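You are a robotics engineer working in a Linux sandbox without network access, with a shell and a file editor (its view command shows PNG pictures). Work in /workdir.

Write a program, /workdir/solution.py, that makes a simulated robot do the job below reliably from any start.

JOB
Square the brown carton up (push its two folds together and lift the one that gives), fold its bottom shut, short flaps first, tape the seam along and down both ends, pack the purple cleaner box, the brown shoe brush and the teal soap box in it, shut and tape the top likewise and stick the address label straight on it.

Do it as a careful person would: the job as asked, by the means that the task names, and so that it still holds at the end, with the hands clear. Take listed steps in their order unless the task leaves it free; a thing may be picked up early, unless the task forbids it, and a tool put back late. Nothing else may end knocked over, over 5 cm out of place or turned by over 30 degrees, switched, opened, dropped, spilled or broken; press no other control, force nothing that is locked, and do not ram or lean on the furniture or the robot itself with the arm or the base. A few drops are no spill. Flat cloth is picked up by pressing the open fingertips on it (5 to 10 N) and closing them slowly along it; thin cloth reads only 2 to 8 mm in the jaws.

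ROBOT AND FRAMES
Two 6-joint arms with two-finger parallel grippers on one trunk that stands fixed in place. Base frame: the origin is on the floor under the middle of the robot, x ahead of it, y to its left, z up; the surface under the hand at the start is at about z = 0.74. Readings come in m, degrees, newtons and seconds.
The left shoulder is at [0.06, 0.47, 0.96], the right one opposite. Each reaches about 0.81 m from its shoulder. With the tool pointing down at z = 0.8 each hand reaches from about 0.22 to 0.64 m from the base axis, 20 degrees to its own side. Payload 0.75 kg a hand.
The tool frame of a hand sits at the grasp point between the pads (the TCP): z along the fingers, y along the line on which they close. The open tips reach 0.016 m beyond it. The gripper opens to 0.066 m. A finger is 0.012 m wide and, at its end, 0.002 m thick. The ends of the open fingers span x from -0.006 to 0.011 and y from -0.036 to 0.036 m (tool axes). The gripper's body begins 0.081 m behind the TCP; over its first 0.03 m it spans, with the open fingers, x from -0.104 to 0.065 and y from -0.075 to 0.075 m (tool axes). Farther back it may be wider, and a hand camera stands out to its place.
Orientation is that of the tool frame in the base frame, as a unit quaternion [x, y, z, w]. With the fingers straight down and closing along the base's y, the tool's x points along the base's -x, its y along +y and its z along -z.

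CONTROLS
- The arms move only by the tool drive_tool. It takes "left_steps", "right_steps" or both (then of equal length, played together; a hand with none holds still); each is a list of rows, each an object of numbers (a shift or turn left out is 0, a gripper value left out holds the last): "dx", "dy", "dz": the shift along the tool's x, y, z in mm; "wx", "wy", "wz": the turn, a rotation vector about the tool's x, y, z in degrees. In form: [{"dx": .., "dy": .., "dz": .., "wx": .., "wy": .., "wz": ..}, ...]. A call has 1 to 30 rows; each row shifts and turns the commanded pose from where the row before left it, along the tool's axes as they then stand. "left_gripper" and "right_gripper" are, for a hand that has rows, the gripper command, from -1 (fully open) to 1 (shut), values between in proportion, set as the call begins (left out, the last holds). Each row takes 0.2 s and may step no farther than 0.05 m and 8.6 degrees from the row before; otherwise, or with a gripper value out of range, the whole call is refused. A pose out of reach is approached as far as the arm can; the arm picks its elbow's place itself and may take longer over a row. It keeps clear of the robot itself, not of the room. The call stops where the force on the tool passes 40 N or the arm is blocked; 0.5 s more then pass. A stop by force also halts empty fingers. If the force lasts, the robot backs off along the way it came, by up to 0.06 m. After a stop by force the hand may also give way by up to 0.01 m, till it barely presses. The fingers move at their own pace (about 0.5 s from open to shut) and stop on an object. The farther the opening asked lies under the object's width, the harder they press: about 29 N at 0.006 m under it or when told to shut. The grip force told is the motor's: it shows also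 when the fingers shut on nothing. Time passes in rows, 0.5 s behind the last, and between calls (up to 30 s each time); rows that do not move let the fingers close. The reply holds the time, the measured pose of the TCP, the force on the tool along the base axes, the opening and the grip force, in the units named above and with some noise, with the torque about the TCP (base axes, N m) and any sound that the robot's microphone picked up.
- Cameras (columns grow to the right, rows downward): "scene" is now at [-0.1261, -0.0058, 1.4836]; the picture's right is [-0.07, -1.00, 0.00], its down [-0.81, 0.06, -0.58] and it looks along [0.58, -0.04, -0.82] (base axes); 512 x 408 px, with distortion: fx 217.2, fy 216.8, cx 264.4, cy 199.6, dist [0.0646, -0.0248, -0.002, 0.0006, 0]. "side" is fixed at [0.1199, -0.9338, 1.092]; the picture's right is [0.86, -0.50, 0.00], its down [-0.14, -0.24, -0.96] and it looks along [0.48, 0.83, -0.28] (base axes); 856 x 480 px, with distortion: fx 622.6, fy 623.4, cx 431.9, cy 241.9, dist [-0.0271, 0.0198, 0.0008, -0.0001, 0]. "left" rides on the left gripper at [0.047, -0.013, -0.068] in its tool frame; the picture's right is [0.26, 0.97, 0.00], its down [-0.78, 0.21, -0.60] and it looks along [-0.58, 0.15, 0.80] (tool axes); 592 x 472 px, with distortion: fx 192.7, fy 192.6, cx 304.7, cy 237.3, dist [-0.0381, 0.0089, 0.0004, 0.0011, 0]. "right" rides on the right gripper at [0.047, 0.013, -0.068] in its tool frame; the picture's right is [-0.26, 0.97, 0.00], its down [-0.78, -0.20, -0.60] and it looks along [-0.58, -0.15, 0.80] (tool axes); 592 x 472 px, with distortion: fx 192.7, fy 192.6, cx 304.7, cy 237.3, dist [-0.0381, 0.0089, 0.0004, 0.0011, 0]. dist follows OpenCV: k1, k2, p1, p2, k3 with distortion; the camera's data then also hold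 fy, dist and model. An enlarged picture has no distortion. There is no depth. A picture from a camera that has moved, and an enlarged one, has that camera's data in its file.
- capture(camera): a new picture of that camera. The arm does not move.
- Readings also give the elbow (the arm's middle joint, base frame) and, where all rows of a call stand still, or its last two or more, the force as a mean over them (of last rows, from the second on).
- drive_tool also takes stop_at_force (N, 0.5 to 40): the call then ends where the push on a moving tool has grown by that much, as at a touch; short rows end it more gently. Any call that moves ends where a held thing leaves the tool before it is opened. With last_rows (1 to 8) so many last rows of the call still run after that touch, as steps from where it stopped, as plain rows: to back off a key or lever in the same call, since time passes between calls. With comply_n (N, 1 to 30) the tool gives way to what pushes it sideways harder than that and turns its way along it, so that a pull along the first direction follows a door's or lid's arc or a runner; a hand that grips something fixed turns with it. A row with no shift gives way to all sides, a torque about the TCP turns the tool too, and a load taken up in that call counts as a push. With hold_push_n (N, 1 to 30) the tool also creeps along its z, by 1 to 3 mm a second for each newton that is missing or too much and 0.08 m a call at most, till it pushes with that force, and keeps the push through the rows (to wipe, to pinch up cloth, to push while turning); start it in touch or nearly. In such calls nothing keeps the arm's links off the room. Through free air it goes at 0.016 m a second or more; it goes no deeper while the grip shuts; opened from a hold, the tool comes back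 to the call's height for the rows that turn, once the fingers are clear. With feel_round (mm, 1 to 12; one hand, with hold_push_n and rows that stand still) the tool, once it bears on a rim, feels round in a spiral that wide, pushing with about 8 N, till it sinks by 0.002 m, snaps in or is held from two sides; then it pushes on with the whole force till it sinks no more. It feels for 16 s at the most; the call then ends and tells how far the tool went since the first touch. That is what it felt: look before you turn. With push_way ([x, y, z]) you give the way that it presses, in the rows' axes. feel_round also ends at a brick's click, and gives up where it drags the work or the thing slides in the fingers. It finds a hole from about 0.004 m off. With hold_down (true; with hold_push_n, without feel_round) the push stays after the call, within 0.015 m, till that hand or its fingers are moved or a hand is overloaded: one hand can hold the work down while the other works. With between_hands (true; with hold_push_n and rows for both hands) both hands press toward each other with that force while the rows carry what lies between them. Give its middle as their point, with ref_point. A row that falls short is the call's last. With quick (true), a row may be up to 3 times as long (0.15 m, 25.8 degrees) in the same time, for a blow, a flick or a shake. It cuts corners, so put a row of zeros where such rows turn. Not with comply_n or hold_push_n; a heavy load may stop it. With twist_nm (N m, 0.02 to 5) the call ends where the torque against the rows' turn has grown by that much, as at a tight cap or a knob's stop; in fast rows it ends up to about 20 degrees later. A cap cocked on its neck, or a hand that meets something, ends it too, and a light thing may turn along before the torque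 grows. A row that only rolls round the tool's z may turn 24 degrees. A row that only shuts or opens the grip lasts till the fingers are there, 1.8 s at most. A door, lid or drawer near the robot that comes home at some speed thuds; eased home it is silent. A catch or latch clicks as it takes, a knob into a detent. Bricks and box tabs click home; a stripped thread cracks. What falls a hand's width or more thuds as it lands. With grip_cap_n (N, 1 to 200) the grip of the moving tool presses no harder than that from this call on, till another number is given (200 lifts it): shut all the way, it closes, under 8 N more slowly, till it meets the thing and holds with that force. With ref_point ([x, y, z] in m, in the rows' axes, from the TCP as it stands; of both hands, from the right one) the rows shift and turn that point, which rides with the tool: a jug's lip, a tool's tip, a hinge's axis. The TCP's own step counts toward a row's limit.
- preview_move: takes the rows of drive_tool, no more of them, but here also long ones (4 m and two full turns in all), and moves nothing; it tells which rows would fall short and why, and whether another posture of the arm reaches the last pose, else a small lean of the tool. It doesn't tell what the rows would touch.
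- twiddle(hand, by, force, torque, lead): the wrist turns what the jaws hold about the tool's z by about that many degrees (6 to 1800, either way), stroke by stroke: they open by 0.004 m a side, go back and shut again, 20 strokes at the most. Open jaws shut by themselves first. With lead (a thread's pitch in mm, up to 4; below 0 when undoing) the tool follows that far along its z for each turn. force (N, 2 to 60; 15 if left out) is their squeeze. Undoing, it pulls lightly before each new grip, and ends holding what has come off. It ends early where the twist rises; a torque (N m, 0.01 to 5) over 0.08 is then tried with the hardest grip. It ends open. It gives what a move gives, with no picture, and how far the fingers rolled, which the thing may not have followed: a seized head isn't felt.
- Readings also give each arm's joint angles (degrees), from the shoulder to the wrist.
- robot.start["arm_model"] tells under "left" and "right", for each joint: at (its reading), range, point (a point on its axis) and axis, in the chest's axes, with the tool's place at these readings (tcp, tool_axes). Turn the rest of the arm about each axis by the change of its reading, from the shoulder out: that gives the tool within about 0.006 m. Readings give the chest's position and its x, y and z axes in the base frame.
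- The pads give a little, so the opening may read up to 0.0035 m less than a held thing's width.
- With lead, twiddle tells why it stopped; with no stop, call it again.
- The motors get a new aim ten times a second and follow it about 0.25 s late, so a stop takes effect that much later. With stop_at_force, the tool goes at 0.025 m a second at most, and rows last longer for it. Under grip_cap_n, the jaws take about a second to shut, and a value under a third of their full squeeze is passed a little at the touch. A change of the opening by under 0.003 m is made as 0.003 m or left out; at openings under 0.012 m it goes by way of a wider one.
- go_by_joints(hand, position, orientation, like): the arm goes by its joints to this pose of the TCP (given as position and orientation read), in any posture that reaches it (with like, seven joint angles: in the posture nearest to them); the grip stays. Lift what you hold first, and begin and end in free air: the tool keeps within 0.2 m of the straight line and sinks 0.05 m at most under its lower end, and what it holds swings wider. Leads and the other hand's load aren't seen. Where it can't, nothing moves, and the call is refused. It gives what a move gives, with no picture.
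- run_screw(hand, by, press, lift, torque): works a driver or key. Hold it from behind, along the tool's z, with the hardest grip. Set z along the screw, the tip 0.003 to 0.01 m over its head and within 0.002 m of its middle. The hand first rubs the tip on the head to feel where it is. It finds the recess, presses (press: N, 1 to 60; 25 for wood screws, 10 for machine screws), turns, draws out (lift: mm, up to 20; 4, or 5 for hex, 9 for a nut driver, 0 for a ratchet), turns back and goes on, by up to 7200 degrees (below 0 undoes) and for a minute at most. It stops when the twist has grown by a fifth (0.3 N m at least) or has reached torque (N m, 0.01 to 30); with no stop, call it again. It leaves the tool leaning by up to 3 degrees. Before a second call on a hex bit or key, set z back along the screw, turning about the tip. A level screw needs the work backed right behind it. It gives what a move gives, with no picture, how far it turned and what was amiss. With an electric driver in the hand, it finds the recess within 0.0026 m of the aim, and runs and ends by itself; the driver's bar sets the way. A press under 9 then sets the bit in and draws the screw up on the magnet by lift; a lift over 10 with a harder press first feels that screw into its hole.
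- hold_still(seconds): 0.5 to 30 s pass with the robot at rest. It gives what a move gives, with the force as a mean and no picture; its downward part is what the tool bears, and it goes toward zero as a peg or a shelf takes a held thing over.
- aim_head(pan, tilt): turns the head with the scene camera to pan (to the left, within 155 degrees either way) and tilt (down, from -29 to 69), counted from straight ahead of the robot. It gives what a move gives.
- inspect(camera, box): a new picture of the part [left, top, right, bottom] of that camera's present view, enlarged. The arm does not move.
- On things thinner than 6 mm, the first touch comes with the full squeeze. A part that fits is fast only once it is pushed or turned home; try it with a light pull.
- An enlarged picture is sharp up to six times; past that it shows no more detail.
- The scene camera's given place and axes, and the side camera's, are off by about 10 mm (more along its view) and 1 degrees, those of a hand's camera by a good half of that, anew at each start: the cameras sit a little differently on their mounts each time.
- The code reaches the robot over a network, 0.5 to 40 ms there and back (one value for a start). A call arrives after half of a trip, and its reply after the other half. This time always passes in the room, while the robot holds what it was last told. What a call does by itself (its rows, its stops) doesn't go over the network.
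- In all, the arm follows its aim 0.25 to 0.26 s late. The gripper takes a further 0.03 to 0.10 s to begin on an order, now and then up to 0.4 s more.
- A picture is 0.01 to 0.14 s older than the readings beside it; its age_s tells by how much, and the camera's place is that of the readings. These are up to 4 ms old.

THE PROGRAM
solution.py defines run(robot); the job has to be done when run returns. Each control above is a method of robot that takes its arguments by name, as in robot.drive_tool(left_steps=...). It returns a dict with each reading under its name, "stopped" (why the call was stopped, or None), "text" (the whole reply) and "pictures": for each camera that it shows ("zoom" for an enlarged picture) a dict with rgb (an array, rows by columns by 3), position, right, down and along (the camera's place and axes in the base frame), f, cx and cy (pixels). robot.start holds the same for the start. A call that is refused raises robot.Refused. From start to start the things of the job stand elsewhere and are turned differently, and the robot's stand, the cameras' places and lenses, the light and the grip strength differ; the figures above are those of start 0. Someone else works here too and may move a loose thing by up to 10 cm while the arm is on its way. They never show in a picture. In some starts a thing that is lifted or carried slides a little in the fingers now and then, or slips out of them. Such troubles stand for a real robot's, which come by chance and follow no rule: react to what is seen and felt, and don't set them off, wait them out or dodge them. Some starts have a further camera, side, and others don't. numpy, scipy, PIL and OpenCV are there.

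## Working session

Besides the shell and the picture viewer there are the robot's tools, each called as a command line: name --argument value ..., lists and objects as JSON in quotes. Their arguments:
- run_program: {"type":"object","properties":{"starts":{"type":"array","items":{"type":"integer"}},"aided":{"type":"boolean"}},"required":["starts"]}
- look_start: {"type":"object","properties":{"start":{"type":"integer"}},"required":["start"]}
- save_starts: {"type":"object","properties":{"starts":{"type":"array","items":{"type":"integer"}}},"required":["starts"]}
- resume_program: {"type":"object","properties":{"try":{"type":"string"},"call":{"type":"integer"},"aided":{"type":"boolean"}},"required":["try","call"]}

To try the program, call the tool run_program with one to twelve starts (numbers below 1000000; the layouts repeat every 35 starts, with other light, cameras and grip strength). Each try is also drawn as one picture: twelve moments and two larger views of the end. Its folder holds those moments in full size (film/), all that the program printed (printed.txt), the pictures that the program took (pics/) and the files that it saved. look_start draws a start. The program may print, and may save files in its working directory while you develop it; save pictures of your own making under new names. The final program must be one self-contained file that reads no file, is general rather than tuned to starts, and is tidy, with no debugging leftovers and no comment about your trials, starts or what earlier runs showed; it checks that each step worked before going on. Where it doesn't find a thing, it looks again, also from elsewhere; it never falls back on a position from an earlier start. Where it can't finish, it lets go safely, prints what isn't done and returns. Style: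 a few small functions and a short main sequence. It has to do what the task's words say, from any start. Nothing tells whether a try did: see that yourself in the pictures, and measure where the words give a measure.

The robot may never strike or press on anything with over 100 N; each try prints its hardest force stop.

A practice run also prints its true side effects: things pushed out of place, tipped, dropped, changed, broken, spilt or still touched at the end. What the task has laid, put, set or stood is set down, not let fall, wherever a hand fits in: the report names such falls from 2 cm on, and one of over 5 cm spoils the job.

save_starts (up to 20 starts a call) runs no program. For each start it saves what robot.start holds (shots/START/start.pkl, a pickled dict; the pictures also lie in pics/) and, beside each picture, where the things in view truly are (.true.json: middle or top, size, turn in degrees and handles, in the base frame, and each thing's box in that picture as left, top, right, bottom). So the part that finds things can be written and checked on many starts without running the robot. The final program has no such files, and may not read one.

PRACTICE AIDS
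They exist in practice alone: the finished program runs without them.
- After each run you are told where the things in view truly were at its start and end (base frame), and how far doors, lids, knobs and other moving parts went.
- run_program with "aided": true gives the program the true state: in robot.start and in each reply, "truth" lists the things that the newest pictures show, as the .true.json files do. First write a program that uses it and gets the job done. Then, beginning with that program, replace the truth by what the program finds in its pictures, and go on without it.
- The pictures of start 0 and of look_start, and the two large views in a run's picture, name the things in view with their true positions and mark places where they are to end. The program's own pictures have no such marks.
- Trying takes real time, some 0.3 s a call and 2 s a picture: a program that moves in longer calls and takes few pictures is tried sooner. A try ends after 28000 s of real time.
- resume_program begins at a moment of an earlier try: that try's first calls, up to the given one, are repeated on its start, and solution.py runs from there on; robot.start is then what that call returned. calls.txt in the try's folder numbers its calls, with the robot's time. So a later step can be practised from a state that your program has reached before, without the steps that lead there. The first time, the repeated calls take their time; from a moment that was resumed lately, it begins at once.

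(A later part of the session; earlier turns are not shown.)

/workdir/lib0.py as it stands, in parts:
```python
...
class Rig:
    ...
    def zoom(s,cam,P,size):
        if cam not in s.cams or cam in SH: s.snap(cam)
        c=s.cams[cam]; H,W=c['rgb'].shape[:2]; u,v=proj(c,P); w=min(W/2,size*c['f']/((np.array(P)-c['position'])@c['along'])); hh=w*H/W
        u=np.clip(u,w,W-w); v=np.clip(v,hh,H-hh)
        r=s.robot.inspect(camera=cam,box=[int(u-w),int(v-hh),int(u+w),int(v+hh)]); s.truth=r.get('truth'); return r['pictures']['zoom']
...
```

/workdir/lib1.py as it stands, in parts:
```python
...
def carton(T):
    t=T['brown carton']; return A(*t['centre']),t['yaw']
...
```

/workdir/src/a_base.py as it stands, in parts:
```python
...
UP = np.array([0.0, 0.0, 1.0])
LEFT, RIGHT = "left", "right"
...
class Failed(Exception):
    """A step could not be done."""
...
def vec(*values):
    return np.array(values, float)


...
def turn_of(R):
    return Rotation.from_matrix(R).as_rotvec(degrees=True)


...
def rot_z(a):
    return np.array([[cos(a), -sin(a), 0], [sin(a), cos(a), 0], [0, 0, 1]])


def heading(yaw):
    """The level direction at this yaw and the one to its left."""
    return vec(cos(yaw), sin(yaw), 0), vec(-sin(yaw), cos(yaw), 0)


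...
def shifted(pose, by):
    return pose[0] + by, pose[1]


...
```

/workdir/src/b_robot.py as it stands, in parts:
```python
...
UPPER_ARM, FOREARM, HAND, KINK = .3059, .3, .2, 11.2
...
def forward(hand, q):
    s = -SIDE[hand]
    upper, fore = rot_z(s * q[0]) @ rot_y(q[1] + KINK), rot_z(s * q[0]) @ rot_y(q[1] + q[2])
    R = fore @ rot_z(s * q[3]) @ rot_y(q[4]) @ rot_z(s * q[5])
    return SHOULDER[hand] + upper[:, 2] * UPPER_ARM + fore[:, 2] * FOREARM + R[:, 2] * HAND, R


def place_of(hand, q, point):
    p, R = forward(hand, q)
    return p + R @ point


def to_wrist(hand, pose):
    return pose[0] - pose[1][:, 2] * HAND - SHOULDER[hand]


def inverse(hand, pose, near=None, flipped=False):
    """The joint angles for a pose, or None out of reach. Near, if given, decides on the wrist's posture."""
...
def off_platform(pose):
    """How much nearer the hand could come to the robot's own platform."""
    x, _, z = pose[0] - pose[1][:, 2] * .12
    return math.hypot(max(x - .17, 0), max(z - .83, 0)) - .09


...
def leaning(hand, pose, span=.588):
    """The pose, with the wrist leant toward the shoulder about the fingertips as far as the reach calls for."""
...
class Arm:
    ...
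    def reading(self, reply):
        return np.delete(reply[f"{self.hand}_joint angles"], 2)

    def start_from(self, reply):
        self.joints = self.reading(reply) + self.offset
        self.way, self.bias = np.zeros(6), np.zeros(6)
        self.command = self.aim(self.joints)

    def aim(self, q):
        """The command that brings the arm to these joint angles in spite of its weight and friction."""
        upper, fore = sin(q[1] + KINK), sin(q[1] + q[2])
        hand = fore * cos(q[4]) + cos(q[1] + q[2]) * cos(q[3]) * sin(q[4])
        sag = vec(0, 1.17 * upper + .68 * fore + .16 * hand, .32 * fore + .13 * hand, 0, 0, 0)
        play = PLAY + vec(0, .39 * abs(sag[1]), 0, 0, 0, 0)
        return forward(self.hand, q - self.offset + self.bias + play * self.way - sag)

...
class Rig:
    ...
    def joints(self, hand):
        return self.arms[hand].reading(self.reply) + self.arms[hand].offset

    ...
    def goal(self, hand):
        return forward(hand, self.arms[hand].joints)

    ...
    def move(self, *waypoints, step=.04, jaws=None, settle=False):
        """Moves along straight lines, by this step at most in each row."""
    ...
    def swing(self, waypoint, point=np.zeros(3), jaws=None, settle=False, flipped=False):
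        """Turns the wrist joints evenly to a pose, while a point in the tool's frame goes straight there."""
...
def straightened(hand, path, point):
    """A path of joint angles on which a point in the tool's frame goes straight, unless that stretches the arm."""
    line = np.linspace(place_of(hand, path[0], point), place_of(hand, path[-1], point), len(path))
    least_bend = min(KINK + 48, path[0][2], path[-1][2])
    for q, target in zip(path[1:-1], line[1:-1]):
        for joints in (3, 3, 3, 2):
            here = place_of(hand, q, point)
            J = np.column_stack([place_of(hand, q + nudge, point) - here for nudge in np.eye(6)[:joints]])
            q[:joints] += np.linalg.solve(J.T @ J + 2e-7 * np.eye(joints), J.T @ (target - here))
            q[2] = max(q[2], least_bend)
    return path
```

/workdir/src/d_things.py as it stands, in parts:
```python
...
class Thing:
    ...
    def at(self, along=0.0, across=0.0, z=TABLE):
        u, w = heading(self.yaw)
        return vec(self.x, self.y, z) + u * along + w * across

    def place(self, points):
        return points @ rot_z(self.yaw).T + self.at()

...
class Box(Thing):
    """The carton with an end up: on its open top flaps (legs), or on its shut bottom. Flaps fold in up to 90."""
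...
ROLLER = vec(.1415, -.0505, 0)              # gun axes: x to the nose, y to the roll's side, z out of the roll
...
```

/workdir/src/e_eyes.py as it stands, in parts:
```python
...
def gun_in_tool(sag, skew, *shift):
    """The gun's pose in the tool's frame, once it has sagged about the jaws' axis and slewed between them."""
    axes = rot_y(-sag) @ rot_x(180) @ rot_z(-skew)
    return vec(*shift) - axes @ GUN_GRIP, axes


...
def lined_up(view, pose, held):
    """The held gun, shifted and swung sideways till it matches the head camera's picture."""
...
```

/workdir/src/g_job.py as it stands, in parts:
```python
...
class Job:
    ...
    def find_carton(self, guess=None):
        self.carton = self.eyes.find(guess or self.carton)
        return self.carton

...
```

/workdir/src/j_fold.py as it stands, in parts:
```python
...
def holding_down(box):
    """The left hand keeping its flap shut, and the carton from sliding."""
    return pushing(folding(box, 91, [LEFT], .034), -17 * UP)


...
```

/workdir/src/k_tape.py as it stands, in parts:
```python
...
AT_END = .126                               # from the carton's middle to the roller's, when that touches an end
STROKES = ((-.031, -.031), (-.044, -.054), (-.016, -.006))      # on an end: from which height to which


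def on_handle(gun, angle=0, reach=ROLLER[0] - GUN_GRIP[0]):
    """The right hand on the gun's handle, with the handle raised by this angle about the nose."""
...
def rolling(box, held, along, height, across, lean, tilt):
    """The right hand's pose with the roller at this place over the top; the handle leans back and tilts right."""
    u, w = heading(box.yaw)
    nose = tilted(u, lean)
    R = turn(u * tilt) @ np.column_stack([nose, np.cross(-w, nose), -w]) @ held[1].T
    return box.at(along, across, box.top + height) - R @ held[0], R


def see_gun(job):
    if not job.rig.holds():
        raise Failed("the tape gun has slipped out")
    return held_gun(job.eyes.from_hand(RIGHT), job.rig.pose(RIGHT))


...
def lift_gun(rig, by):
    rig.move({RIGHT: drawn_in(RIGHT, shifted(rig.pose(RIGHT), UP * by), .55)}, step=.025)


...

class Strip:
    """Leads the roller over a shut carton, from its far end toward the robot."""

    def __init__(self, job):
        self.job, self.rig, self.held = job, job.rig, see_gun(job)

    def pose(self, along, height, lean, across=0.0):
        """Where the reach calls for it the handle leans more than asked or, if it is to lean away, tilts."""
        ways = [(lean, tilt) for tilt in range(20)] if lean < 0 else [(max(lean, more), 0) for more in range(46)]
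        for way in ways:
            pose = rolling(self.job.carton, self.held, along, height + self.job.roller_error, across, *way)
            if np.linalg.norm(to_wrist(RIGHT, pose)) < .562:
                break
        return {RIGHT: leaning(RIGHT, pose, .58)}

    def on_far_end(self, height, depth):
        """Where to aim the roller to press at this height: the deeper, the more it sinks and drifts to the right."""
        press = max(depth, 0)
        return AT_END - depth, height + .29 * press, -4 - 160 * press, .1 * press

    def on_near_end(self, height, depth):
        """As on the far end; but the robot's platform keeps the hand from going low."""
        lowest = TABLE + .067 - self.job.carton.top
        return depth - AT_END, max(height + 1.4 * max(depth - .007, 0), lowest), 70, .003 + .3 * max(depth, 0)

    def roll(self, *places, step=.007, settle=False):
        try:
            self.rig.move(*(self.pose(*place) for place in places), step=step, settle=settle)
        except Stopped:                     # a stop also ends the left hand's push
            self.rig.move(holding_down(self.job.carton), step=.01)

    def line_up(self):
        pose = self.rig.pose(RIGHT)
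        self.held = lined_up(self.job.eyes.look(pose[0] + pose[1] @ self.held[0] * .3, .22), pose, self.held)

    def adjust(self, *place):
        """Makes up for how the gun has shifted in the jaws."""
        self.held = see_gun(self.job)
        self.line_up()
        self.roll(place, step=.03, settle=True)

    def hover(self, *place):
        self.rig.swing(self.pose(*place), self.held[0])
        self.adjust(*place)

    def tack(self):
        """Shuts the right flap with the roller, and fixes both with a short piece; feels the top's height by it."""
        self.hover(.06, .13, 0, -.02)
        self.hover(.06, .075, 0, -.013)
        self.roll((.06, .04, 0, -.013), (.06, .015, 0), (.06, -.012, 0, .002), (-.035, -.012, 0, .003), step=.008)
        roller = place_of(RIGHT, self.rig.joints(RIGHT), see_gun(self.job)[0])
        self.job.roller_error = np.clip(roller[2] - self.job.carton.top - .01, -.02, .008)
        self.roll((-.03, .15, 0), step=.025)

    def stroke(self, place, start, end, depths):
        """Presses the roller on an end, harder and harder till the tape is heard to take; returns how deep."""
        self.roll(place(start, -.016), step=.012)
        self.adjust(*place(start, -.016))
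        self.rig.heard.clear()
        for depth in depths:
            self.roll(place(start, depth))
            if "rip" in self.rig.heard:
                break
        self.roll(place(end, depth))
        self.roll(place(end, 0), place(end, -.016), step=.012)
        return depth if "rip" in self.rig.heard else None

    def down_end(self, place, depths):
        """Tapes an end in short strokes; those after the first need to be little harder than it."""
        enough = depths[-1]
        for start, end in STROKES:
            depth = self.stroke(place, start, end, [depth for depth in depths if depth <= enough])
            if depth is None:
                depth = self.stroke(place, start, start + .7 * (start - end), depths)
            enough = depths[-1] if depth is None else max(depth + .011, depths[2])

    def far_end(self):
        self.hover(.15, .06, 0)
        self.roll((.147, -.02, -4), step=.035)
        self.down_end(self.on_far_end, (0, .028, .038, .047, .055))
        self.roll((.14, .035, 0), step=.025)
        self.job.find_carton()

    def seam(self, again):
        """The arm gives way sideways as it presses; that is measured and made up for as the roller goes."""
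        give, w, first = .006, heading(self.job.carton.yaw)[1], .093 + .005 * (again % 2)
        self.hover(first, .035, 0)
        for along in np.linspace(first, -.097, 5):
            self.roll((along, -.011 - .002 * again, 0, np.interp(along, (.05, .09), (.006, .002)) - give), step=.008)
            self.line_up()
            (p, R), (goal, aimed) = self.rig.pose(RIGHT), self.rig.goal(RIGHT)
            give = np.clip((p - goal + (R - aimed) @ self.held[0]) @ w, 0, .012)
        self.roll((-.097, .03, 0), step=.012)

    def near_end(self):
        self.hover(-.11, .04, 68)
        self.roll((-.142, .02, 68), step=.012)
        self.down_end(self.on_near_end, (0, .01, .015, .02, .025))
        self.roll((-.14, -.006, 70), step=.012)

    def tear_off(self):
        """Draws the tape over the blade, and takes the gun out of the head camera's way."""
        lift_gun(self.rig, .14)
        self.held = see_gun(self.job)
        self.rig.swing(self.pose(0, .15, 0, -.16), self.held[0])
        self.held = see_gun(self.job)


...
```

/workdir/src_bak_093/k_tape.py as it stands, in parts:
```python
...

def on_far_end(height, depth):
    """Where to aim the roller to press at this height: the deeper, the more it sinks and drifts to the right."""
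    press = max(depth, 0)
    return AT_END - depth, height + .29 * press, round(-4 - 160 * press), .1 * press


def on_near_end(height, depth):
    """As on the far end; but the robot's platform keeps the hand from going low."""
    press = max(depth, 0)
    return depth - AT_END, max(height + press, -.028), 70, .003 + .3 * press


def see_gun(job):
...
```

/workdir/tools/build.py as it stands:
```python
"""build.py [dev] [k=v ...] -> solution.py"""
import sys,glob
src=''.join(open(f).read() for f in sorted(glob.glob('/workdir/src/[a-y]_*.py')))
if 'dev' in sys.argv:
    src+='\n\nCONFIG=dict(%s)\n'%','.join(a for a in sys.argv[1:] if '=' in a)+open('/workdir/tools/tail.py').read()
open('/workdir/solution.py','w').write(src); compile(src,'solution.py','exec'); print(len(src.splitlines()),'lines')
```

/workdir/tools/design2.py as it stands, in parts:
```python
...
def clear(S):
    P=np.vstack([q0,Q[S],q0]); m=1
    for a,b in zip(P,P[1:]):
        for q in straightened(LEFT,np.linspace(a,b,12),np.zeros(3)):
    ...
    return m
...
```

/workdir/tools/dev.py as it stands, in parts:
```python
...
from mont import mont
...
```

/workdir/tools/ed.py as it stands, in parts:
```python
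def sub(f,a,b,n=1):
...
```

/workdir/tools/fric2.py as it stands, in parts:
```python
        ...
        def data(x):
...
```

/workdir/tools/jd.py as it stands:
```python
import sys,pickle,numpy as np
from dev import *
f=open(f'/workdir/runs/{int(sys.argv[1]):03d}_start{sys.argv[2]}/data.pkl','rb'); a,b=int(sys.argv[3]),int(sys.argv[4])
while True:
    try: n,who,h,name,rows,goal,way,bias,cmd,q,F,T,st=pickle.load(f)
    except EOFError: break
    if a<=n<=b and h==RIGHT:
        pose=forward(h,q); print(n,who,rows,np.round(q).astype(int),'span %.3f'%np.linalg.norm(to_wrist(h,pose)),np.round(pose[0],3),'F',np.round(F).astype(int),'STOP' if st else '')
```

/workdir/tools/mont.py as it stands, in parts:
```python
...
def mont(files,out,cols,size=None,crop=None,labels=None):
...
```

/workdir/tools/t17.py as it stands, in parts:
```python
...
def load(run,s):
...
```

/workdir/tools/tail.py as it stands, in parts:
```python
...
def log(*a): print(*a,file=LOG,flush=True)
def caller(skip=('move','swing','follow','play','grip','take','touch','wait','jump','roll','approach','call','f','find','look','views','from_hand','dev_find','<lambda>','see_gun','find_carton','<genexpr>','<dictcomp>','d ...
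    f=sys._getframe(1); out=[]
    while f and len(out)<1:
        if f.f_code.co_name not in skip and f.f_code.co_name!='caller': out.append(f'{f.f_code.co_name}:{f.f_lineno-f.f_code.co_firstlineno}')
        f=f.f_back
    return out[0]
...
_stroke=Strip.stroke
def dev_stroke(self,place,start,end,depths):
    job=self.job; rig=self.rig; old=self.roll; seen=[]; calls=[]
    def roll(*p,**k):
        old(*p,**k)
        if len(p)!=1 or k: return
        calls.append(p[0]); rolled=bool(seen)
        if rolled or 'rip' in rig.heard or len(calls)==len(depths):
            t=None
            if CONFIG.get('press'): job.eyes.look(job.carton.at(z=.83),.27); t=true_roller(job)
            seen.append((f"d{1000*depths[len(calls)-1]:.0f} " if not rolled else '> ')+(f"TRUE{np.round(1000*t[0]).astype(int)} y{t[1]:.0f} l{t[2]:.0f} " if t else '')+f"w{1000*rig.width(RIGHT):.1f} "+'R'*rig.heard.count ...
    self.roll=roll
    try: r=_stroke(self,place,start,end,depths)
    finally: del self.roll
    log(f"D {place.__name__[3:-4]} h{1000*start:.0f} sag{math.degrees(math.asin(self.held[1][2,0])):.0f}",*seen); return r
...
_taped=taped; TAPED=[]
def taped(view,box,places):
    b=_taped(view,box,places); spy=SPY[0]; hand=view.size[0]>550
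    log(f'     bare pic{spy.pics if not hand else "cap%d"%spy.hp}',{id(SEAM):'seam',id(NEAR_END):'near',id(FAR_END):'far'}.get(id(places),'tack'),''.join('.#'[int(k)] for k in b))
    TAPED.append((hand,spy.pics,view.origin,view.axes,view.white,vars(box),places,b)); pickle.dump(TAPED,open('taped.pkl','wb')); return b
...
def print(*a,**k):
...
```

```bash
cd /workdir/tools && PYTHONPATH=.:$PYTHONPATH python jd.py 95 6 492 532; grep -n "^ *49[0-9] \|^ *50[0-7] " ../runs/095_start6/log.txt | cut -c1-110 | sed 's/  */ /g'; grep "line pic10[5-9]\|find pic10[0-9]" ../runs/095_start6/log.txt | cut -c1-150
```

```text
494 far_end:3 2 [ 21  45  55  66  57 -81] span 0.563 [ 0.609 -0.099  0.993] F [-18  -6  -6] 
495 far_end:3 1 [ 21  45  54  66  58 -81] span 0.563 [ 0.608 -0.098  0.994] F [ 9  5 -8] 
496 far_end:3 1 [ 20  45  55  67  58 -82] span 0.562 [ 0.609 -0.1    0.995] F [26 10 -5] 
497 far_end:3 4 [ 22  45  56  64  56 -79] span 0.560 [ 0.602 -0.092  0.982] F [6 3 0] STOP
499 far_end:3 6 [ 22  45  55  62  59 -75] span 0.562 [ 0.593 -0.088  0.985] F [  7   0 -13] 
500 far_end:3 2 [ 22  44  55  62  59 -75] span 0.562 [ 0.593 -0.089  0.987] F [  7   0 -13] 
501 far_end:3 5 [ 20  46  55  66  58 -80] span 0.562 [ 0.609 -0.101  0.983] F [-21  -8  -4] 
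502 far_end:3 3 [ 20  46  56  67  57 -82] span 0.560 [ 0.61  -0.102  0.97 ] F [1 0 2] 
505 far_end:3 2 [ 20  47  56  70  59 -83] span 0.560 [ 0.609 -0.104  0.97 ] F [-22  -7  -3] 
506 far_end:3 1 [ 20  47  55  70  59 -83] span 0.562 [ 0.61  -0.103  0.975] F [ -6  -1 -10] 
507 far_end:3 1 [ 20  47  55  70  59 -83] span 0.562 [ 0.611 -0.103  0.975] F [29 10 -7] 
508 far_end:3 4 [ 21  47  56  68  58 -82] span 0.560 [ 0.605 -0.097  0.967] F [-2 -1 -2] STOP
510 far_end:3 6 [ 22  46  56  66  60 -78] span 0.560 [ 0.592 -0.09   0.974] F [  7   0 -12] 
511 far_end:3 3 [ 22  46  55  65  59 -77] span 0.562 [ 0.593 -0.087  0.97 ] F [-16 -12  -4] 
512 far_end:3 5 [ 20  48  57  71  58 -85] span 0.558 [ 0.609 -0.104  0.962] F [-1  0  0] 
513 far_end:3 5 [ 20  48  53  67  61 -78] span 0.566 [ 0.61  -0.104  0.979] F [ 14   5 -15] 
516 far_end:3 2 [ 19  48  54  68  61 -79] span 0.564 [ 0.609 -0.106  0.974] F [-13  -4  -4] STOP
518 far_end:3 8 [ 21  48  54  66  59 -78] span 0.564 [ 0.604 -0.097  0.969] F [-3 -1 -1] STOP
520 far_end:3 10 [ 21  44  56  68  61 -77] span 0.560 [ 0.592 -0.096  1.004] F [30  9 -8] 
521 far_end:3 3 [ 21  43  55  67  61 -76] span 0.562 [ 0.591 -0.095  1.013] F [  7  -1 -12] 
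522 far_end:3 5 [ 19  45  53  69  62 -78] span 0.566 [ 0.609 -0.106  1.01 ] F [-23  -8  -5] 
523 far_end:4 6 [ 21  45  56  64  58 -77] span 0.561 [ 0.603 -0.096  0.982] F [-17  -6  -5] STOP
526 seam:3 7 [ 25  45  55  53  55 -71] span 0.562 [ 0.587 -0.076  0.959] F [ 4  2 -1] STOP
528 lay_gun_down:3 10 [ 25  40  61  50  58 -68] span 0.550 [ 0.564 -0.092  0.968] F [-16  -8  -4] STOP
530 lay_gun_down:3 10 [ 25  39  64  48  60 -66] span 0.542 [ 0.55  -0.102  0.957] F [-15  -7  -4] STOP
532 lay_gun_down:3 10 [ 25  18  62  41  76 -49] span 0.547 [ 0.476 -0.139  1.144] F [  3   2 -11] 
489: 490 707.7 far_end:2 d6 R[ 2 -2 4] w22 F24 
490: 491 708.8 far_end:3 d3 R[1 2 0] w22 F30 
493: 494 710.3 far_end:3 d2 R[ 0 1 -3] w22 F20 
494: 495 711.1 far_end:3 d1 R[-1 2 -2] w22 F13 
495: 496 711.8 far_end:3 d1 R[-1 0 -1] w22 F28 
496: 497 713.2 far_end:3 d4 R[ 6 -5 -16] w22 F6 stopped in row 4 (right hand): at 40 N
497: 498 714.7 far_end:3 d5 L[ 6 -11 29] w66 F28 
498: 499 716.4 far_end:3 d6 R[ 8 -9 -17] w22 F14 heard: rip 
499: 500 717.3 far_end:3 d2 R[ 8 -9 -16] w22 F15 
500: 501 718.9 far_end:3 d5 R[ 0 -1 -13] w22 F23 
502: 502 720.0 far_end:3 d3 R[ 1 -2 -13] w22 F2 
505: 505 721.5 far_end:3 d2 R[ 0 -1 -14] w22 F24 heard: snap 
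506: 506 722.3 far_end:3 d1 R[ 1 -1 -9] w22 F11 
507: 507 723.0 far_end:3 d1 R[ 2 -1 -9] w22 F31 
     find pic100 seal:6 carton (0.437 -0.005 -15) right52 err[0 0 0] | c[ 0.437 -0.005  0.787] yaw-16.3 uz-0.00 vz1.00 th90 bb90 bt90 ft53 lb90 lt90 r
     find pic105 tack_down:3 carton (0.440 -0.005 -15) err[ 3 -1  0] | c[ 0.437 -0.004  0.787] yaw-16.2 uz-0.00 vz1.00 th90 bb90 bt90 ft90 lb90 lt90 r
     line pic106 [146  -7  64] -1 > [146 -12  64] -3 TRUE[149  -9  58] -3 lean27
     line pic107 [147   4 -25] 19 > [147   0 -27] 18 TRUE[148   6 -31] 18 lean-4
     line pic108 [147   1 -50] 19 > [146  -7 -53] 16 TRUE[147   0 -56] 17 lean-4
     line pic109 [137  -4 -42] 18 > [137 -12 -45] 15 TRUE[137  -6 -48] 15 lean-7
```

```bash
cd /workdir; grep -h -o "the commanded pose is[^\"]*" -r runs/*/printed.txt runs/*/calls.txt runs/*/log.txt 2>/dev/null | awk '{ if (length($0)>40) print }' | sed 's/[-0-9.]\+/N/g' | sort | uniq -c | sort -rn | head -5; grep -n "^== \|turn_over.*carton\|open_top.*carton" runs/095_start6/log.txt | cut -c1-140; sed -n 496,498p runs/095_start6/calls.txt | cut -c1-300
```

```text
     51 the commanded pose is now the measured one
      5 the commanded pose is now the measured one']
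1:== 0 survey after call 2 t=1.4 real 4
23:== 1 clear_table after call 46 t=48.7 real 123
84:== 2 square_up after call 105 t=133.4 real 261
114:== 3 stand_up after call 134 t=185.9 real 390
132:== 4 crease_bottom after call 150 t=213.6 real 459
143:== 5 turn_to_work after call 160 t=235.0 real 519
159:== 6 seal_bottom after call 175 t=252.7 real 567
329:== 7 turn_over after call 337 t=453.4 real 1138
331:     find pic76 turn_over:5 carton (0.452 -0.023 -22) err[ 3 -1  0] | c[ 0.449 -0.022  0.861] yaw-23.7 uz-0.00 vz-1.00 th90 bb91 fb90 lb
339:     find pic77 turn_over:17 carton (0.445 -0.008 -16) near0 far2 left2 right0 err[ 4 -1  0] | c[ 0.441 -0.007  0.787] yaw-17.0 uz0.00 v
340:== 8 open_top after call 347 t=475.9 real 1183
343:     find pic78 open_top:3 carton (0.445 -0.008 -16) near0 far2 left2 right-0 err[ 4 -1  0] | c[ 0.441 -0.007  0.787] yaw-17.0 uz-0.00 v
351:     find pic79 open_top:9 carton (0.440 -0.011 -18) near0 far2 left-43 right-46 err[ 2 -2  0] | c[ 0.438 -0.009  0.787] yaw-17.5 uz0.00
352:== 9 pack after call 358 t=500.4 real 1222
372:== 10 pack after call 377 t=530.0 real 1280
389:== 11 pack after call 393 t=549.4 real 1315
426:== 12 crease_top after call 428 t=599.6 real 1398
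434:== 13 seal_top after call 435 t=616.3 real 1431
496 711.8 s drive_tool
497 713.2 s drive_tool
498 714.7 s drive_tool
```

```bash
cd /workdir/tools && python - <<'EOF'
import glob
from mont import mont
from PIL import Image
r='/workdir/runs/095_start6'; Z=sorted(glob.glob(r+'/pics/*zoom.png')); H=sorted(glob.glob(r+'/pics/*right.png')); F=sorted(glob.glob(r+'/film/*.png'))
print([f.split('/')[-1] for f in F])
f=[Z[109],Z[110],[h for h in H if h.split('/')[-1]>Z[110].split('/')[-1]][0],F[9]]
mont([Image.open(x).convert('RGB').resize((560,440)) for x in f],'/workdir/view/m1.png',2,labels=[x.split('/')[-1] for x in f])
EOF
```

```text
['00_0s.png', '01_38s.png', '02_67s.png', '03_103s.png', '04_145s.png', '05_217s.png', '06_280s.png', '07_385s.png', '08_536s.png', '09_699s.png', '10_776s.png', '11_897s.png']
```

View /workdir/view/m1.png

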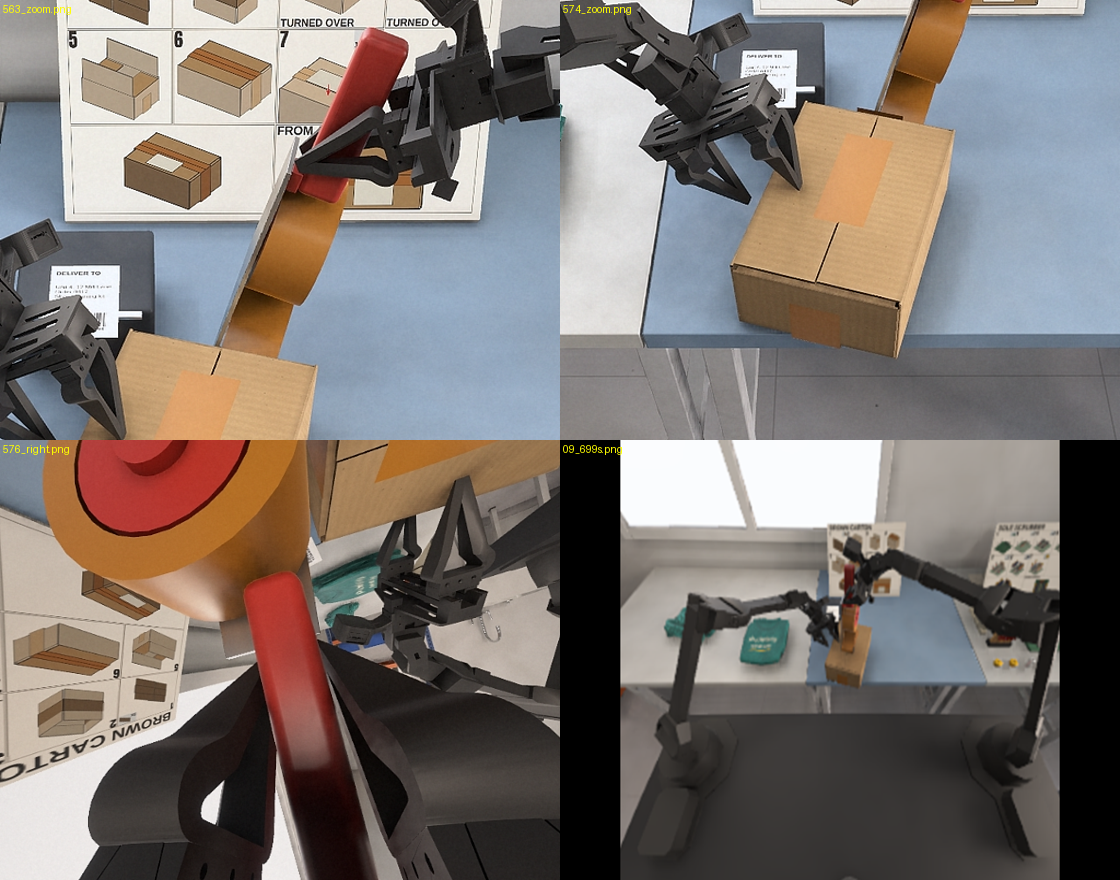

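```bash
cd /workdir/tools && cat > /tmp/t4.py <<'EOF'
from dev import *
def jac(h,q):
    p,R=forward(h,q); J=[]
    for n in np.eye(6)*.01:
        p2,R2=forward(h,q+n); J.append(np.r_[(p2-p),np.radians(turn_of(R2@R.T))]/np.radians(.01))
    return np.array(J).T
for d in sorted(glob.glob('/workdir/runs/09[35]_*')):
    f=open(d+'/data.pkl','rb'); T=[]; stops=[]
    while True:
        try: n,who,h,name,rows,goal,way,bias,cmd,q,F,Tq,st=pickle.load(f)
        except EOFError: break
        if h==RIGHT and who.split(':')[0] in('far_end',):
            T.append(np.r_[jac(h,q).T@np.r_[F,Tq],np.linalg.norm(F),np.linalg.norm(to_wrist(h,forward(h,q)))])
        if st and 'force' in st: stops.append(f"{who.split(':')[0]}{np.linalg.norm(to_wrist(h,forward(h,q))):.3f}")
    if T: T=np.array(T); print(d[-11:],'tau lo',np.percentile(T[:,:3],5,axis=0).round(1),'hi',np.percentile(T[:,:3],95,axis=0).round(1),'F95 %.0f span %.3f %.3f'%(np.percentile(T[:,6],95),np.median(T[:,7]),T[:,7].max()),*stops[:6])
q=vec(20,46,55,66,58,-80); Ji=np.linalg.inv(jac(RIGHT,q).T); print(Ji[:3].round(1))
EOF
PYTHONPATH=.:$PYTHONPATH python /tmp/t4.py
```

```text
093_start17 tau lo [-3.7  1.4 -3.6] hi [3.  6.6 6.8] F95 28 span 0.563 0.573
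093_start20 tau lo [-3.4 -0.6 -4.2] hi [2.6 7.  7.6] F95 27 span 0.541 0.569
093_start24 tau lo [-5.   1.6 -4.4] hi [3.2 6.5 7.4] F95 31 span 0.570 0.572
093_start31 tau lo [-6.9  0.7 -2.8] hi [3.5 7.3 6.4] F95 28 span 0.506 0.578 far_end0.578 lay_gun_down0.575 lay_gun_down0.573 lay_gun_down0.570 lay_gun_down0.569
093_start32 tau lo [-6.9  0.1 -2.3] hi [3.5 7.4 5.3] F95 27 span 0.521 0.578 far_end0.565 tear_off0.581 lay_gun_down0.576 lay_gun_down0.571
093_start33 tau lo [-5.2  1.7 -3.9] hi [2.4 6.9 7. ] F95 26 span 0.545 0.573
093_start34 tau lo [-4.2 -0.6 -3.5] hi [2.5 6.4 6.8] F95 23 span 0.523 0.573
/093_start6 tau lo [-4.7 -0.2 -3.1] hi [2.9 7.3 7.4] F95 33 span 0.582 0.600 far_end0.588 far_end0.583 far_end0.578 far_end0.593 far_end0.588 far_end0.584
095_start24 tau lo [-4.5 -0.3 -2.4] hi [3.6 6.4 6.4] F95 26 span 0.559 0.562
095_start31 tau lo [-5.8 -0.4 -1.3] hi [3.1 7.9 5.2] F95 26 span 0.497 0.524
095_start32 tau lo [-5.4 -0.4 -1.2] hi [3.1 7.6 6.8] F95 25 span 0.541 0.562
095_start33 tau lo [-3.8 -0.5 -3.8] hi [2.8 6.5 6.9] F95 27 span 0.560 0.565
/095_start6 tau lo [-5.   0.2 -2. ] hi [3.7 7.7 5.6] F95 30 span 0.561 0.575 far_end0.560 far_end0.560 far_end0.564 far_end0.564 far_end0.561 seam0.562
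[[-0.6  4.4 -8.2 -2.1  2.1  3.8]
 [ 1.7  1.6 -3.  -0.9 -1.   2.3]
 [-0.  -0.9 -1.7 -1.5  1.1  2.8]]
```

```bash
cd /workdir/tools && cat > /tmp/t3.py <<'EOF'
from dev import *
for name,b in (('.23B',Box(.348,-.08,-19,legs=True)),('.23T',Box(.345,-.06,-10,legs=False)),('.28T',Box(.40,-.04,-16,legs=False)),('.33T',Box(.44,0,-16,legs=False))):
  for sag,skew in ((5,0),(25,0),(47,0),(35,12)):
    g,ax=gun_in_tool(sag,skew,0,0,.006); held=(g+ax@ROLLER,ax)
    def best(h,t):
        for l in range(90,30,-1):
            p=rolling(b,held,-.126,h,0,l,t)
            if off_platform(p)>-.003: return l
    p=rolling(b,held,-.126,-.031,0,min(85,best(-.031,-15)),-15)
    far=lambda t,y:np.linalg.norm(to_wrist(RIGHT,(lambda p:(rot_z(y)@(p[0]-b.at(.142,0,0))+b.at(.142,0,0),rot_z(y)@p[1]))(rolling(b,held,.142,-.02,0,-4,t))))
    print(name,sag,skew,[[best(h,t) for h in(-.016,-.031,-.044)] for t in(0,-10,-18)],inverse(RIGHT,p).round(),'far %.3f %.3f %.3f'%(far(0,0),far(10,0),far(0,-5)))
EOF
PYTHONPATH=.:$PYTHONPATH python /tmp/t3.py
```

```text
.23B 5 0 [[90, 88, 84], [90, 90, 90], [90, 90, 90]] [ 104.   20.  124. -128.   49.   65.] far 0.444 0.416 0.429
.23B 25 0 [[90, 88, 85], [90, 90, 89], [90, 90, 90]] [111.  27. 111. -97.  62.  44.] far 0.483 0.445 0.470
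.23B 47 0 [[90, 88, 86], [90, 90, 88], [90, 90, 90]] [113.  38.  90. -79.  82.  30.] far 0.542 0.496 0.532
.23B 35 12 [[88, 85, 82], [90, 89, 86], [90, 90, 88]] [113.  34. 103. -94.  75.  33.] far 0.492 0.448 0.481
.23T 5 0 [[70, 64, 60], [76, 71, 67], [80, 75, 71]] [ 100.   23.  132. -149.   51.   91.] far 0.475 0.456 0.459
.23T 25 0 [[73, 69, 66], [78, 74, 71], [81, 77, 74]] [ 110.   27.  121. -110.   56.   64.] far 0.502 0.472 0.487
.23T 47 0 [[76, 72, 69], [79, 75, 72], [80, 77, 74]] [114.  35. 103. -81.  70.  43.] far 0.550 0.510 0.539
.23T 35 12 [[71, 67, 64], [75, 71, 68], [77, 74, 70]] [112.  31. 114. -99.  65.  49.] far 0.503 0.466 0.491
.28T 5 0 [[70, 64, 60], [76, 71, 67], [80, 75, 71]] [  91.   28.  120. -149.   45.   88.] far 0.505 0.484 0.489
.28T 25 0 [[73, 69, 66], [78, 74, 71], [81, 77, 74]] [ 100.   33.  109. -109.   51.   58.] far 0.532 0.499 0.518
.28T 47 0 [[76, 72, 69], [79, 75, 72], [80, 77, 74]] [104.  41.  90. -81.  69.  36.] far 0.582 0.539 0.571
.28T 35 12 [[71, 67, 64], [75, 71, 68], [77, 74, 70]] [103.  37. 102. -99.  62.  43.] far 0.535 0.495 0.523
.33T 5 0 [[70, 64, 60], [76, 71, 67], [80, 75, 71]] [  85.   33.  110. -155.   39.   89.] far 0.557 0.535 0.542
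.33T 25 0 [[73, 69, 66], [78, 74, 71], [81, 77, 74]] [  94.   37.  100. -111.   46.   54.] far 0.584 0.549 0.569
.33T 47 0 [[76, 72, 69], [79, 75, 72], [80, 77, 74]] [ 99.  46.  80. -82.  65.  29.] far 0.633 0.589 0.622
.33T 35 12 [[71, 67, 64], [75, 71, 68], [77, 74, 70]] [  97.   41.   93. -101.   57.   38.] far 0.586 0.546 0.575
```

```bash
cd /workdir/tools && cat > /tmp/e2.py <<'EOF'
from ed import *
import re
s=open('/workdir/src/k_tape.py').read()
a=s.index('class Strip:'); b=s.index('def taped(')
s=s[:a]+'''class Strip:
    """Leads the roller over a shut carton, from its far end toward the robot.

    A place of the roller is (along, height, across, ways); ways are leans and tilts of the handle, the best first.
    """

    def __init__(self, job):
        self.job, self.rig, self.held = job, job.rig, see_gun(job)

    def pose(self, along, height, across=0.0, ways=ON_TOP):
        for way in ways:
            pose = rolling(self.job.carton, self.held, along, height + self.job.roller_error, across, *way)
            if np.linalg.norm(to_wrist(RIGHT, pose)) < .548 and off_platform(pose) > 0:
                break
        return {RIGHT: leaning(RIGHT, pose, .58)}

    def roll(self, *places, step=.007, settle=False):
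        for _ in range(3):
            with suppress(Stopped):
                return self.rig.move(*(self.pose(*place) for place in places), step=step, settle=settle)
            self.rig.move(holding_down(self.job.carton), step=.01)      # a stop also ends the left hand's push
        raise Failed("the tape gun is held up")

    def line_up(self):
        pose = self.rig.pose(RIGHT)
        self.held = lined_up(self.job.eyes.look(pose[0] + pose[1] @ self.held[0] * .3, .22), pose, self.held)

    def look(self):
        """Finds out how the gun has shifted in the jaws."""
        self.held = see_gun(self.job)
        self.line_up()

    def hover(self, *place):
        self.rig.swing(self.pose(*place), self.held[0])
        self.look()
        self.roll(place, step=.03, settle=True)

    def tack(self):
        """Shuts the right flap with the roller, and fixes both with a short piece; feels the top's height by it."""
        self.hover(.06, .13, -.02)
        self.hover(.06, .075, -.013)
        self.roll((.06, .04, -.013), (.06, .015), (.06, -.012, .002), (-.035, -.012, .003), step=.008)
        roller = place_of(RIGHT, self.rig.joints(RIGHT), see_gun(self.job)[0])
        self.job.roller_error = np.clip(roller[2] - self.job.carton.top - .01, -.02, .008)
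        self.roll((-.03, .15), step=.025)

    def stroke(self, place, start, end, depths, watch):
        """Presses the roller on an end, harder and harder till the tape is heard to take; returns how deep."""
        self.roll(place(start, -.016), step=.012)
        self.look()
        self.roll(place(start, -.016), step=.03, settle=True)
        self.rig.heard.clear()
        for depth in depths:
            self.roll(place(start, depth))
            if "rip" in self.rig.heard:
                break
            if watch:
                self.look()
        self.roll(place(end, depth))
        self.roll(place(end, 0), place(end, -.016), step=.012)
        return depth if "rip" in self.rig.heard else None

    def down_end(self, place, depths, watch):
        """Tapes an end in short strokes; those after the first need to be little harder than it."""
        enough = depths[-1]
        for start, end in STROKES:
            depth = self.stroke(place, start, end, [depth for depth in depths if depth <= enough], watch)
            if depth is None:
                depth = self.stroke(place, start, start + .7 * (start - end), depths, watch)
            enough = depths[-1] if depth is None else max(depth + .011, depths[2])

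    def far_end(self):
        self.hover(.15, .06)
        self.roll(on_far_end(-.02, -.021), step=.035)
        self.down_end(on_far_end, (0, .028, .038, .047, .055), watch=False)
        self.roll(on_far_end(.02, -.02), (.14, .04), step=.02)
        self.job.find_carton()

    def seam(self, again):
        """The arm gives way sideways as it presses; that is measured and made up for as the roller goes."""
        give, w, first = .006, heading(self.job.carton.yaw)[1], .093 + .005 * (again % 2)
        self.hover(first, .035)
        for along in np.linspace(first, -.097, 5):
            self.roll((along, -.011 - .002 * again, np.interp(along, (.05, .09), (.006, .002)) - give), step=.008)
            self.line_up()
            (p, R), (goal, aimed) = self.rig.pose(RIGHT), self.rig.goal(RIGHT)
            give = np.clip((p - goal + (R - aimed) @ self.held[0]) @ w, 0, .012)
        self.roll((-.097, .03), step=.012)

    def near_end(self):
        self.hover(-.11, .04, 0, LYING)
        self.roll(on_near_end(.02, -.016), step=.012)
        self.down_end(on_near_end, (.009, .013, .017, .021, .025), watch=True)

    def tear_off(self):
        """Draws the tape over the blade, and takes the gun out of the head camera's way."""
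        lift_gun(self.rig, .14)
        self.held = see_gun(self.job)
        self.rig.swing(self.pose(0, .15, -.16), self.held[0])


'''+s[b:]
open('/workdir/src/k_tape.py','w').write(s)
sub('k_','''# on an end: from which height to which
''','''# on an end: from which height to which
ON_TOP = [(lean, 0) for lean in range(46)]
LYING = [(85, -tilt) for tilt in range(15)] + [(lean, -15) for lean in range(85, 55, -1)]
''')
sub('k_','''def see_gun(job):''','''def on_far_end(height, depth):
    """Where to aim the roller to press at this height: the deeper, the more it sinks and drifts to the right."""
    press = max(depth, 0)
    return AT_END - depth, height + .29 * press, .1 * press, [(-4 - 160 * press, tilt) for tilt in range(26)]


def on_near_end(height, depth):
    press = max(depth, 0)
    return depth - AT_END, height + .3 * press, .003 + .3 * press, LYING


def see_gun(job):''')
sub('k_','''shifted(rig.pose(RIGHT), UP * by), .55)''','''shifted(rig.pose(RIGHT), UP * by), .54)''')
sub('b_','''        self.command = self.aim(self.joints)
''','''        self.command = forward(self.hand, self.reading(reply))
''')
sub('b_','min(KINK + 48,','min(KINK + 52,')
s=open('tail.py').read()
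s=s.replace("def dev_stroke(self,place,start,end,depths):","def dev_stroke(self,place,start,end,depths,watch):").replace("_stroke(self,place,start,end,depths)","_stroke(self,place,start,end,depths,watch)").replace("'adjust',","")
open('tail.py','w').write(s)
EOF
PYTHONPATH=.:$PYTHONPATH python /tmp/e2.py; grep -n "\.roll(\|\.hover(\|Strip(" ../src/[a-jl-m]*.py; grep -n "soap box" ../runs/095_start31/log.txt | cut -c1-160 | tail -12; grep -n "left the tool" -B12 -A8 ../runs/095_start31/log.txt | cut -c1-140
```

```text
../src/e_eyes.py:73:        shift, score = best_shift(votes, np.roll(template, rough[::-1].astype(int), (0, 1)), .007 * scale)
59:     find pic31 park:1 soap box (0.437 -0.045 -79) err[-5  0] -0 z0.754 tilt0 0.1s
61:     find pic32 take_good:8 soap box (0.437 -0.045 -79) err[-5  0] 0 z0.754 tilt0 0.1s
383:     find pic85 take_good:8 soap box (0.403 0.630 2) err[ 4 -4] 2 z0.754 tilt0 0.1s
386:     find pic86 take_good:8 soap box (0.404 0.630 3) err[ 5 -4] 3 z0.754 tilt0 0.1s
402:     FIND FAILED pic89 Thing(x=0.40375000000000016, y=0.6300000000000003, yaw=2.625, size=(0.07, 0.045, 0.028), colours=(7,), name='soap box') | c[ 0.393 -0
403:!! pack: the soap box is not to be seen
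410:     FIND FAILED pic91 Thing(x=0.40375000000000016, y=0.6300000000000003, yaw=2.625, size=(0.07, 0.045, 0.028), colours=(7,), name='soap box') | c[ 0.393 -0
411:!! pack: the soap box is not to be seen
418:     FIND FAILED pic93 Thing(x=0.40375000000000016, y=0.6300000000000003, yaw=2.625, size=(0.07, 0.045, 0.028), colours=(7,), name='soap box') | c[ 0.393 -0
419:!! pack: the soap box is not to be seen
425:!! Not done: pack the soap box; fold the short top flaps; shut and tape the top; take the lab
432:    teal soap box: {'centre': [0.446, 0.658, 0.775], 'size': [0.07, 0.045, 0.028], 'yaw': -62.0, 'tilt': 90, 'foot_top_z': [0.74, 0.81]} 
381-== 11 pack after call 387 t=549.0 real 1215
382- 388  553.4 take_good:8          d18 L[ 1  1 -2] w63 F11 
383-     find pic85 take_good:8 soap box (0.403 0.630 2) err[ 4 -4] 2 z0.754 tilt0 0.1s
384- 390  560.0 take_good:8          d30 L[-6  0 -2] w63 F15 
385- 391  561.3 take_good:8          d4  L[-2  1 -2] w63 F16 
386-     find pic86 take_good:8 soap box (0.404 0.630 3) err[ 5 -4] 3 z0.754 tilt0 0.1s
387- 393  562.5 take_good:13         d3  L[ 0  0 -3] w63 F6 
388- 394  563.2 take_good:13         d1  L[-2  0 -3] w63 F12 
389- 395  564.0 take_good:13         d1  L[-1  0 -1] w63 F7 
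390- 396  565.3 take_good:14         d4  L[2 0 3] w63 F8 
391- 397  566.0 take_good:14         d1  L[ 1 -1 -1] w63 F11 
392- 398  567.3 take_good:15         d3  L[ 1 -1 -2] w45 F9 
393: 399  569.8 take_good:17         d7  L[-1  1  0] w0 F4 stopped in row 7 (left hand): the held thing left the tool
394:!! pack: stopped in row 7 (left hand): the held thing left the tool; the commanded pose is no
395- 400  570.9 tried:3              d3  L[0 0 0] w0 F4 R[0 0 0] w0 F3 
396- 401  572.2 tried:3              d4  L[-1 -2 -6] w0 F18 R[ 0  0 -1] w0 F9 
397- 402  573.3 tried:3              d3  L[-2  0 -2] w0 F7 R[ 0 -1 -3] w0 F4 
398- 403  575.5 tried:3              g0  L[-157 -351    3] w0 F14 
399- 404  576.3 tried:3              g0  R[-15  -8  -7] w0 F14 
400-     GUN pic87 {'centre': [0.496, -0.572, 0.769], 'size': [0.307, 0.125, 0.058], 'yaw': 3.0, 'tilt': 0, 'handles': [[0.404, -0.595, 0.76
401- 406  581.9 take_good:8          d25 L[-1  1  0] w63 F17 
402-     FIND FAILED pic89 Thing(x=0.40375000000000016, y=0.6300000000000003, yaw=2.625, size=(0.07, 0.045, 0.028), colours=(7,), name='soap
```

```bash
cd /workdir/tools && python build.py dev tries=4 && python v.py ../runs/095_start31 zoom "[86,88,89]" 3 0.8; grep -h "left the tool" -A14 ../runs/0[89]*/log.txt | grep "find pic.*\(soap\|brush\|cleaner\)" | grep -o "\(soap box\|shoe brush\|cleaner box\).*" | awk '{print $1,$(NF-2),$(NF-1)}' | sort | uniq -c; grep -l "left the tool" ../runs/08[56]*/log.txt ../runs/09[35]*/log.txt | wc -l; ls -d ../runs/08[56]* ../runs/09[35]* | wc -l; grep -h "^!!.*left the tool" ../runs/08[56]*/log.txt ../runs/09[35]*/log.txt | cut -c1-48 | sort | uniq -c
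```

```text
2156 lines
3 ../runs/095_start31
      6 cleaner z0.761 tilt0
      8 shoe z0.756 tilt0
      1 shoe z0.760 tilt90
      4 soap z0.754 tilt0
10
37
      1 !! pack: stopped in row 5 (left hand): the held 
      1 !! pack: stopped in row 6 (left hand): the held 
      1 !! pack: stopped in row 7 (left hand): the held 
      1 !! park: stopped in row 5 (left hand): the held 
      1 !! park: stopped in row 6 (left hand): the held 
      3 !! park: stopped in row 7 (left hand): the held 
      1 !! seal_bottom: stopped in row 14 (right hand): 
      1 !! seal_top: stopped in row 6 (right hand): the 
```

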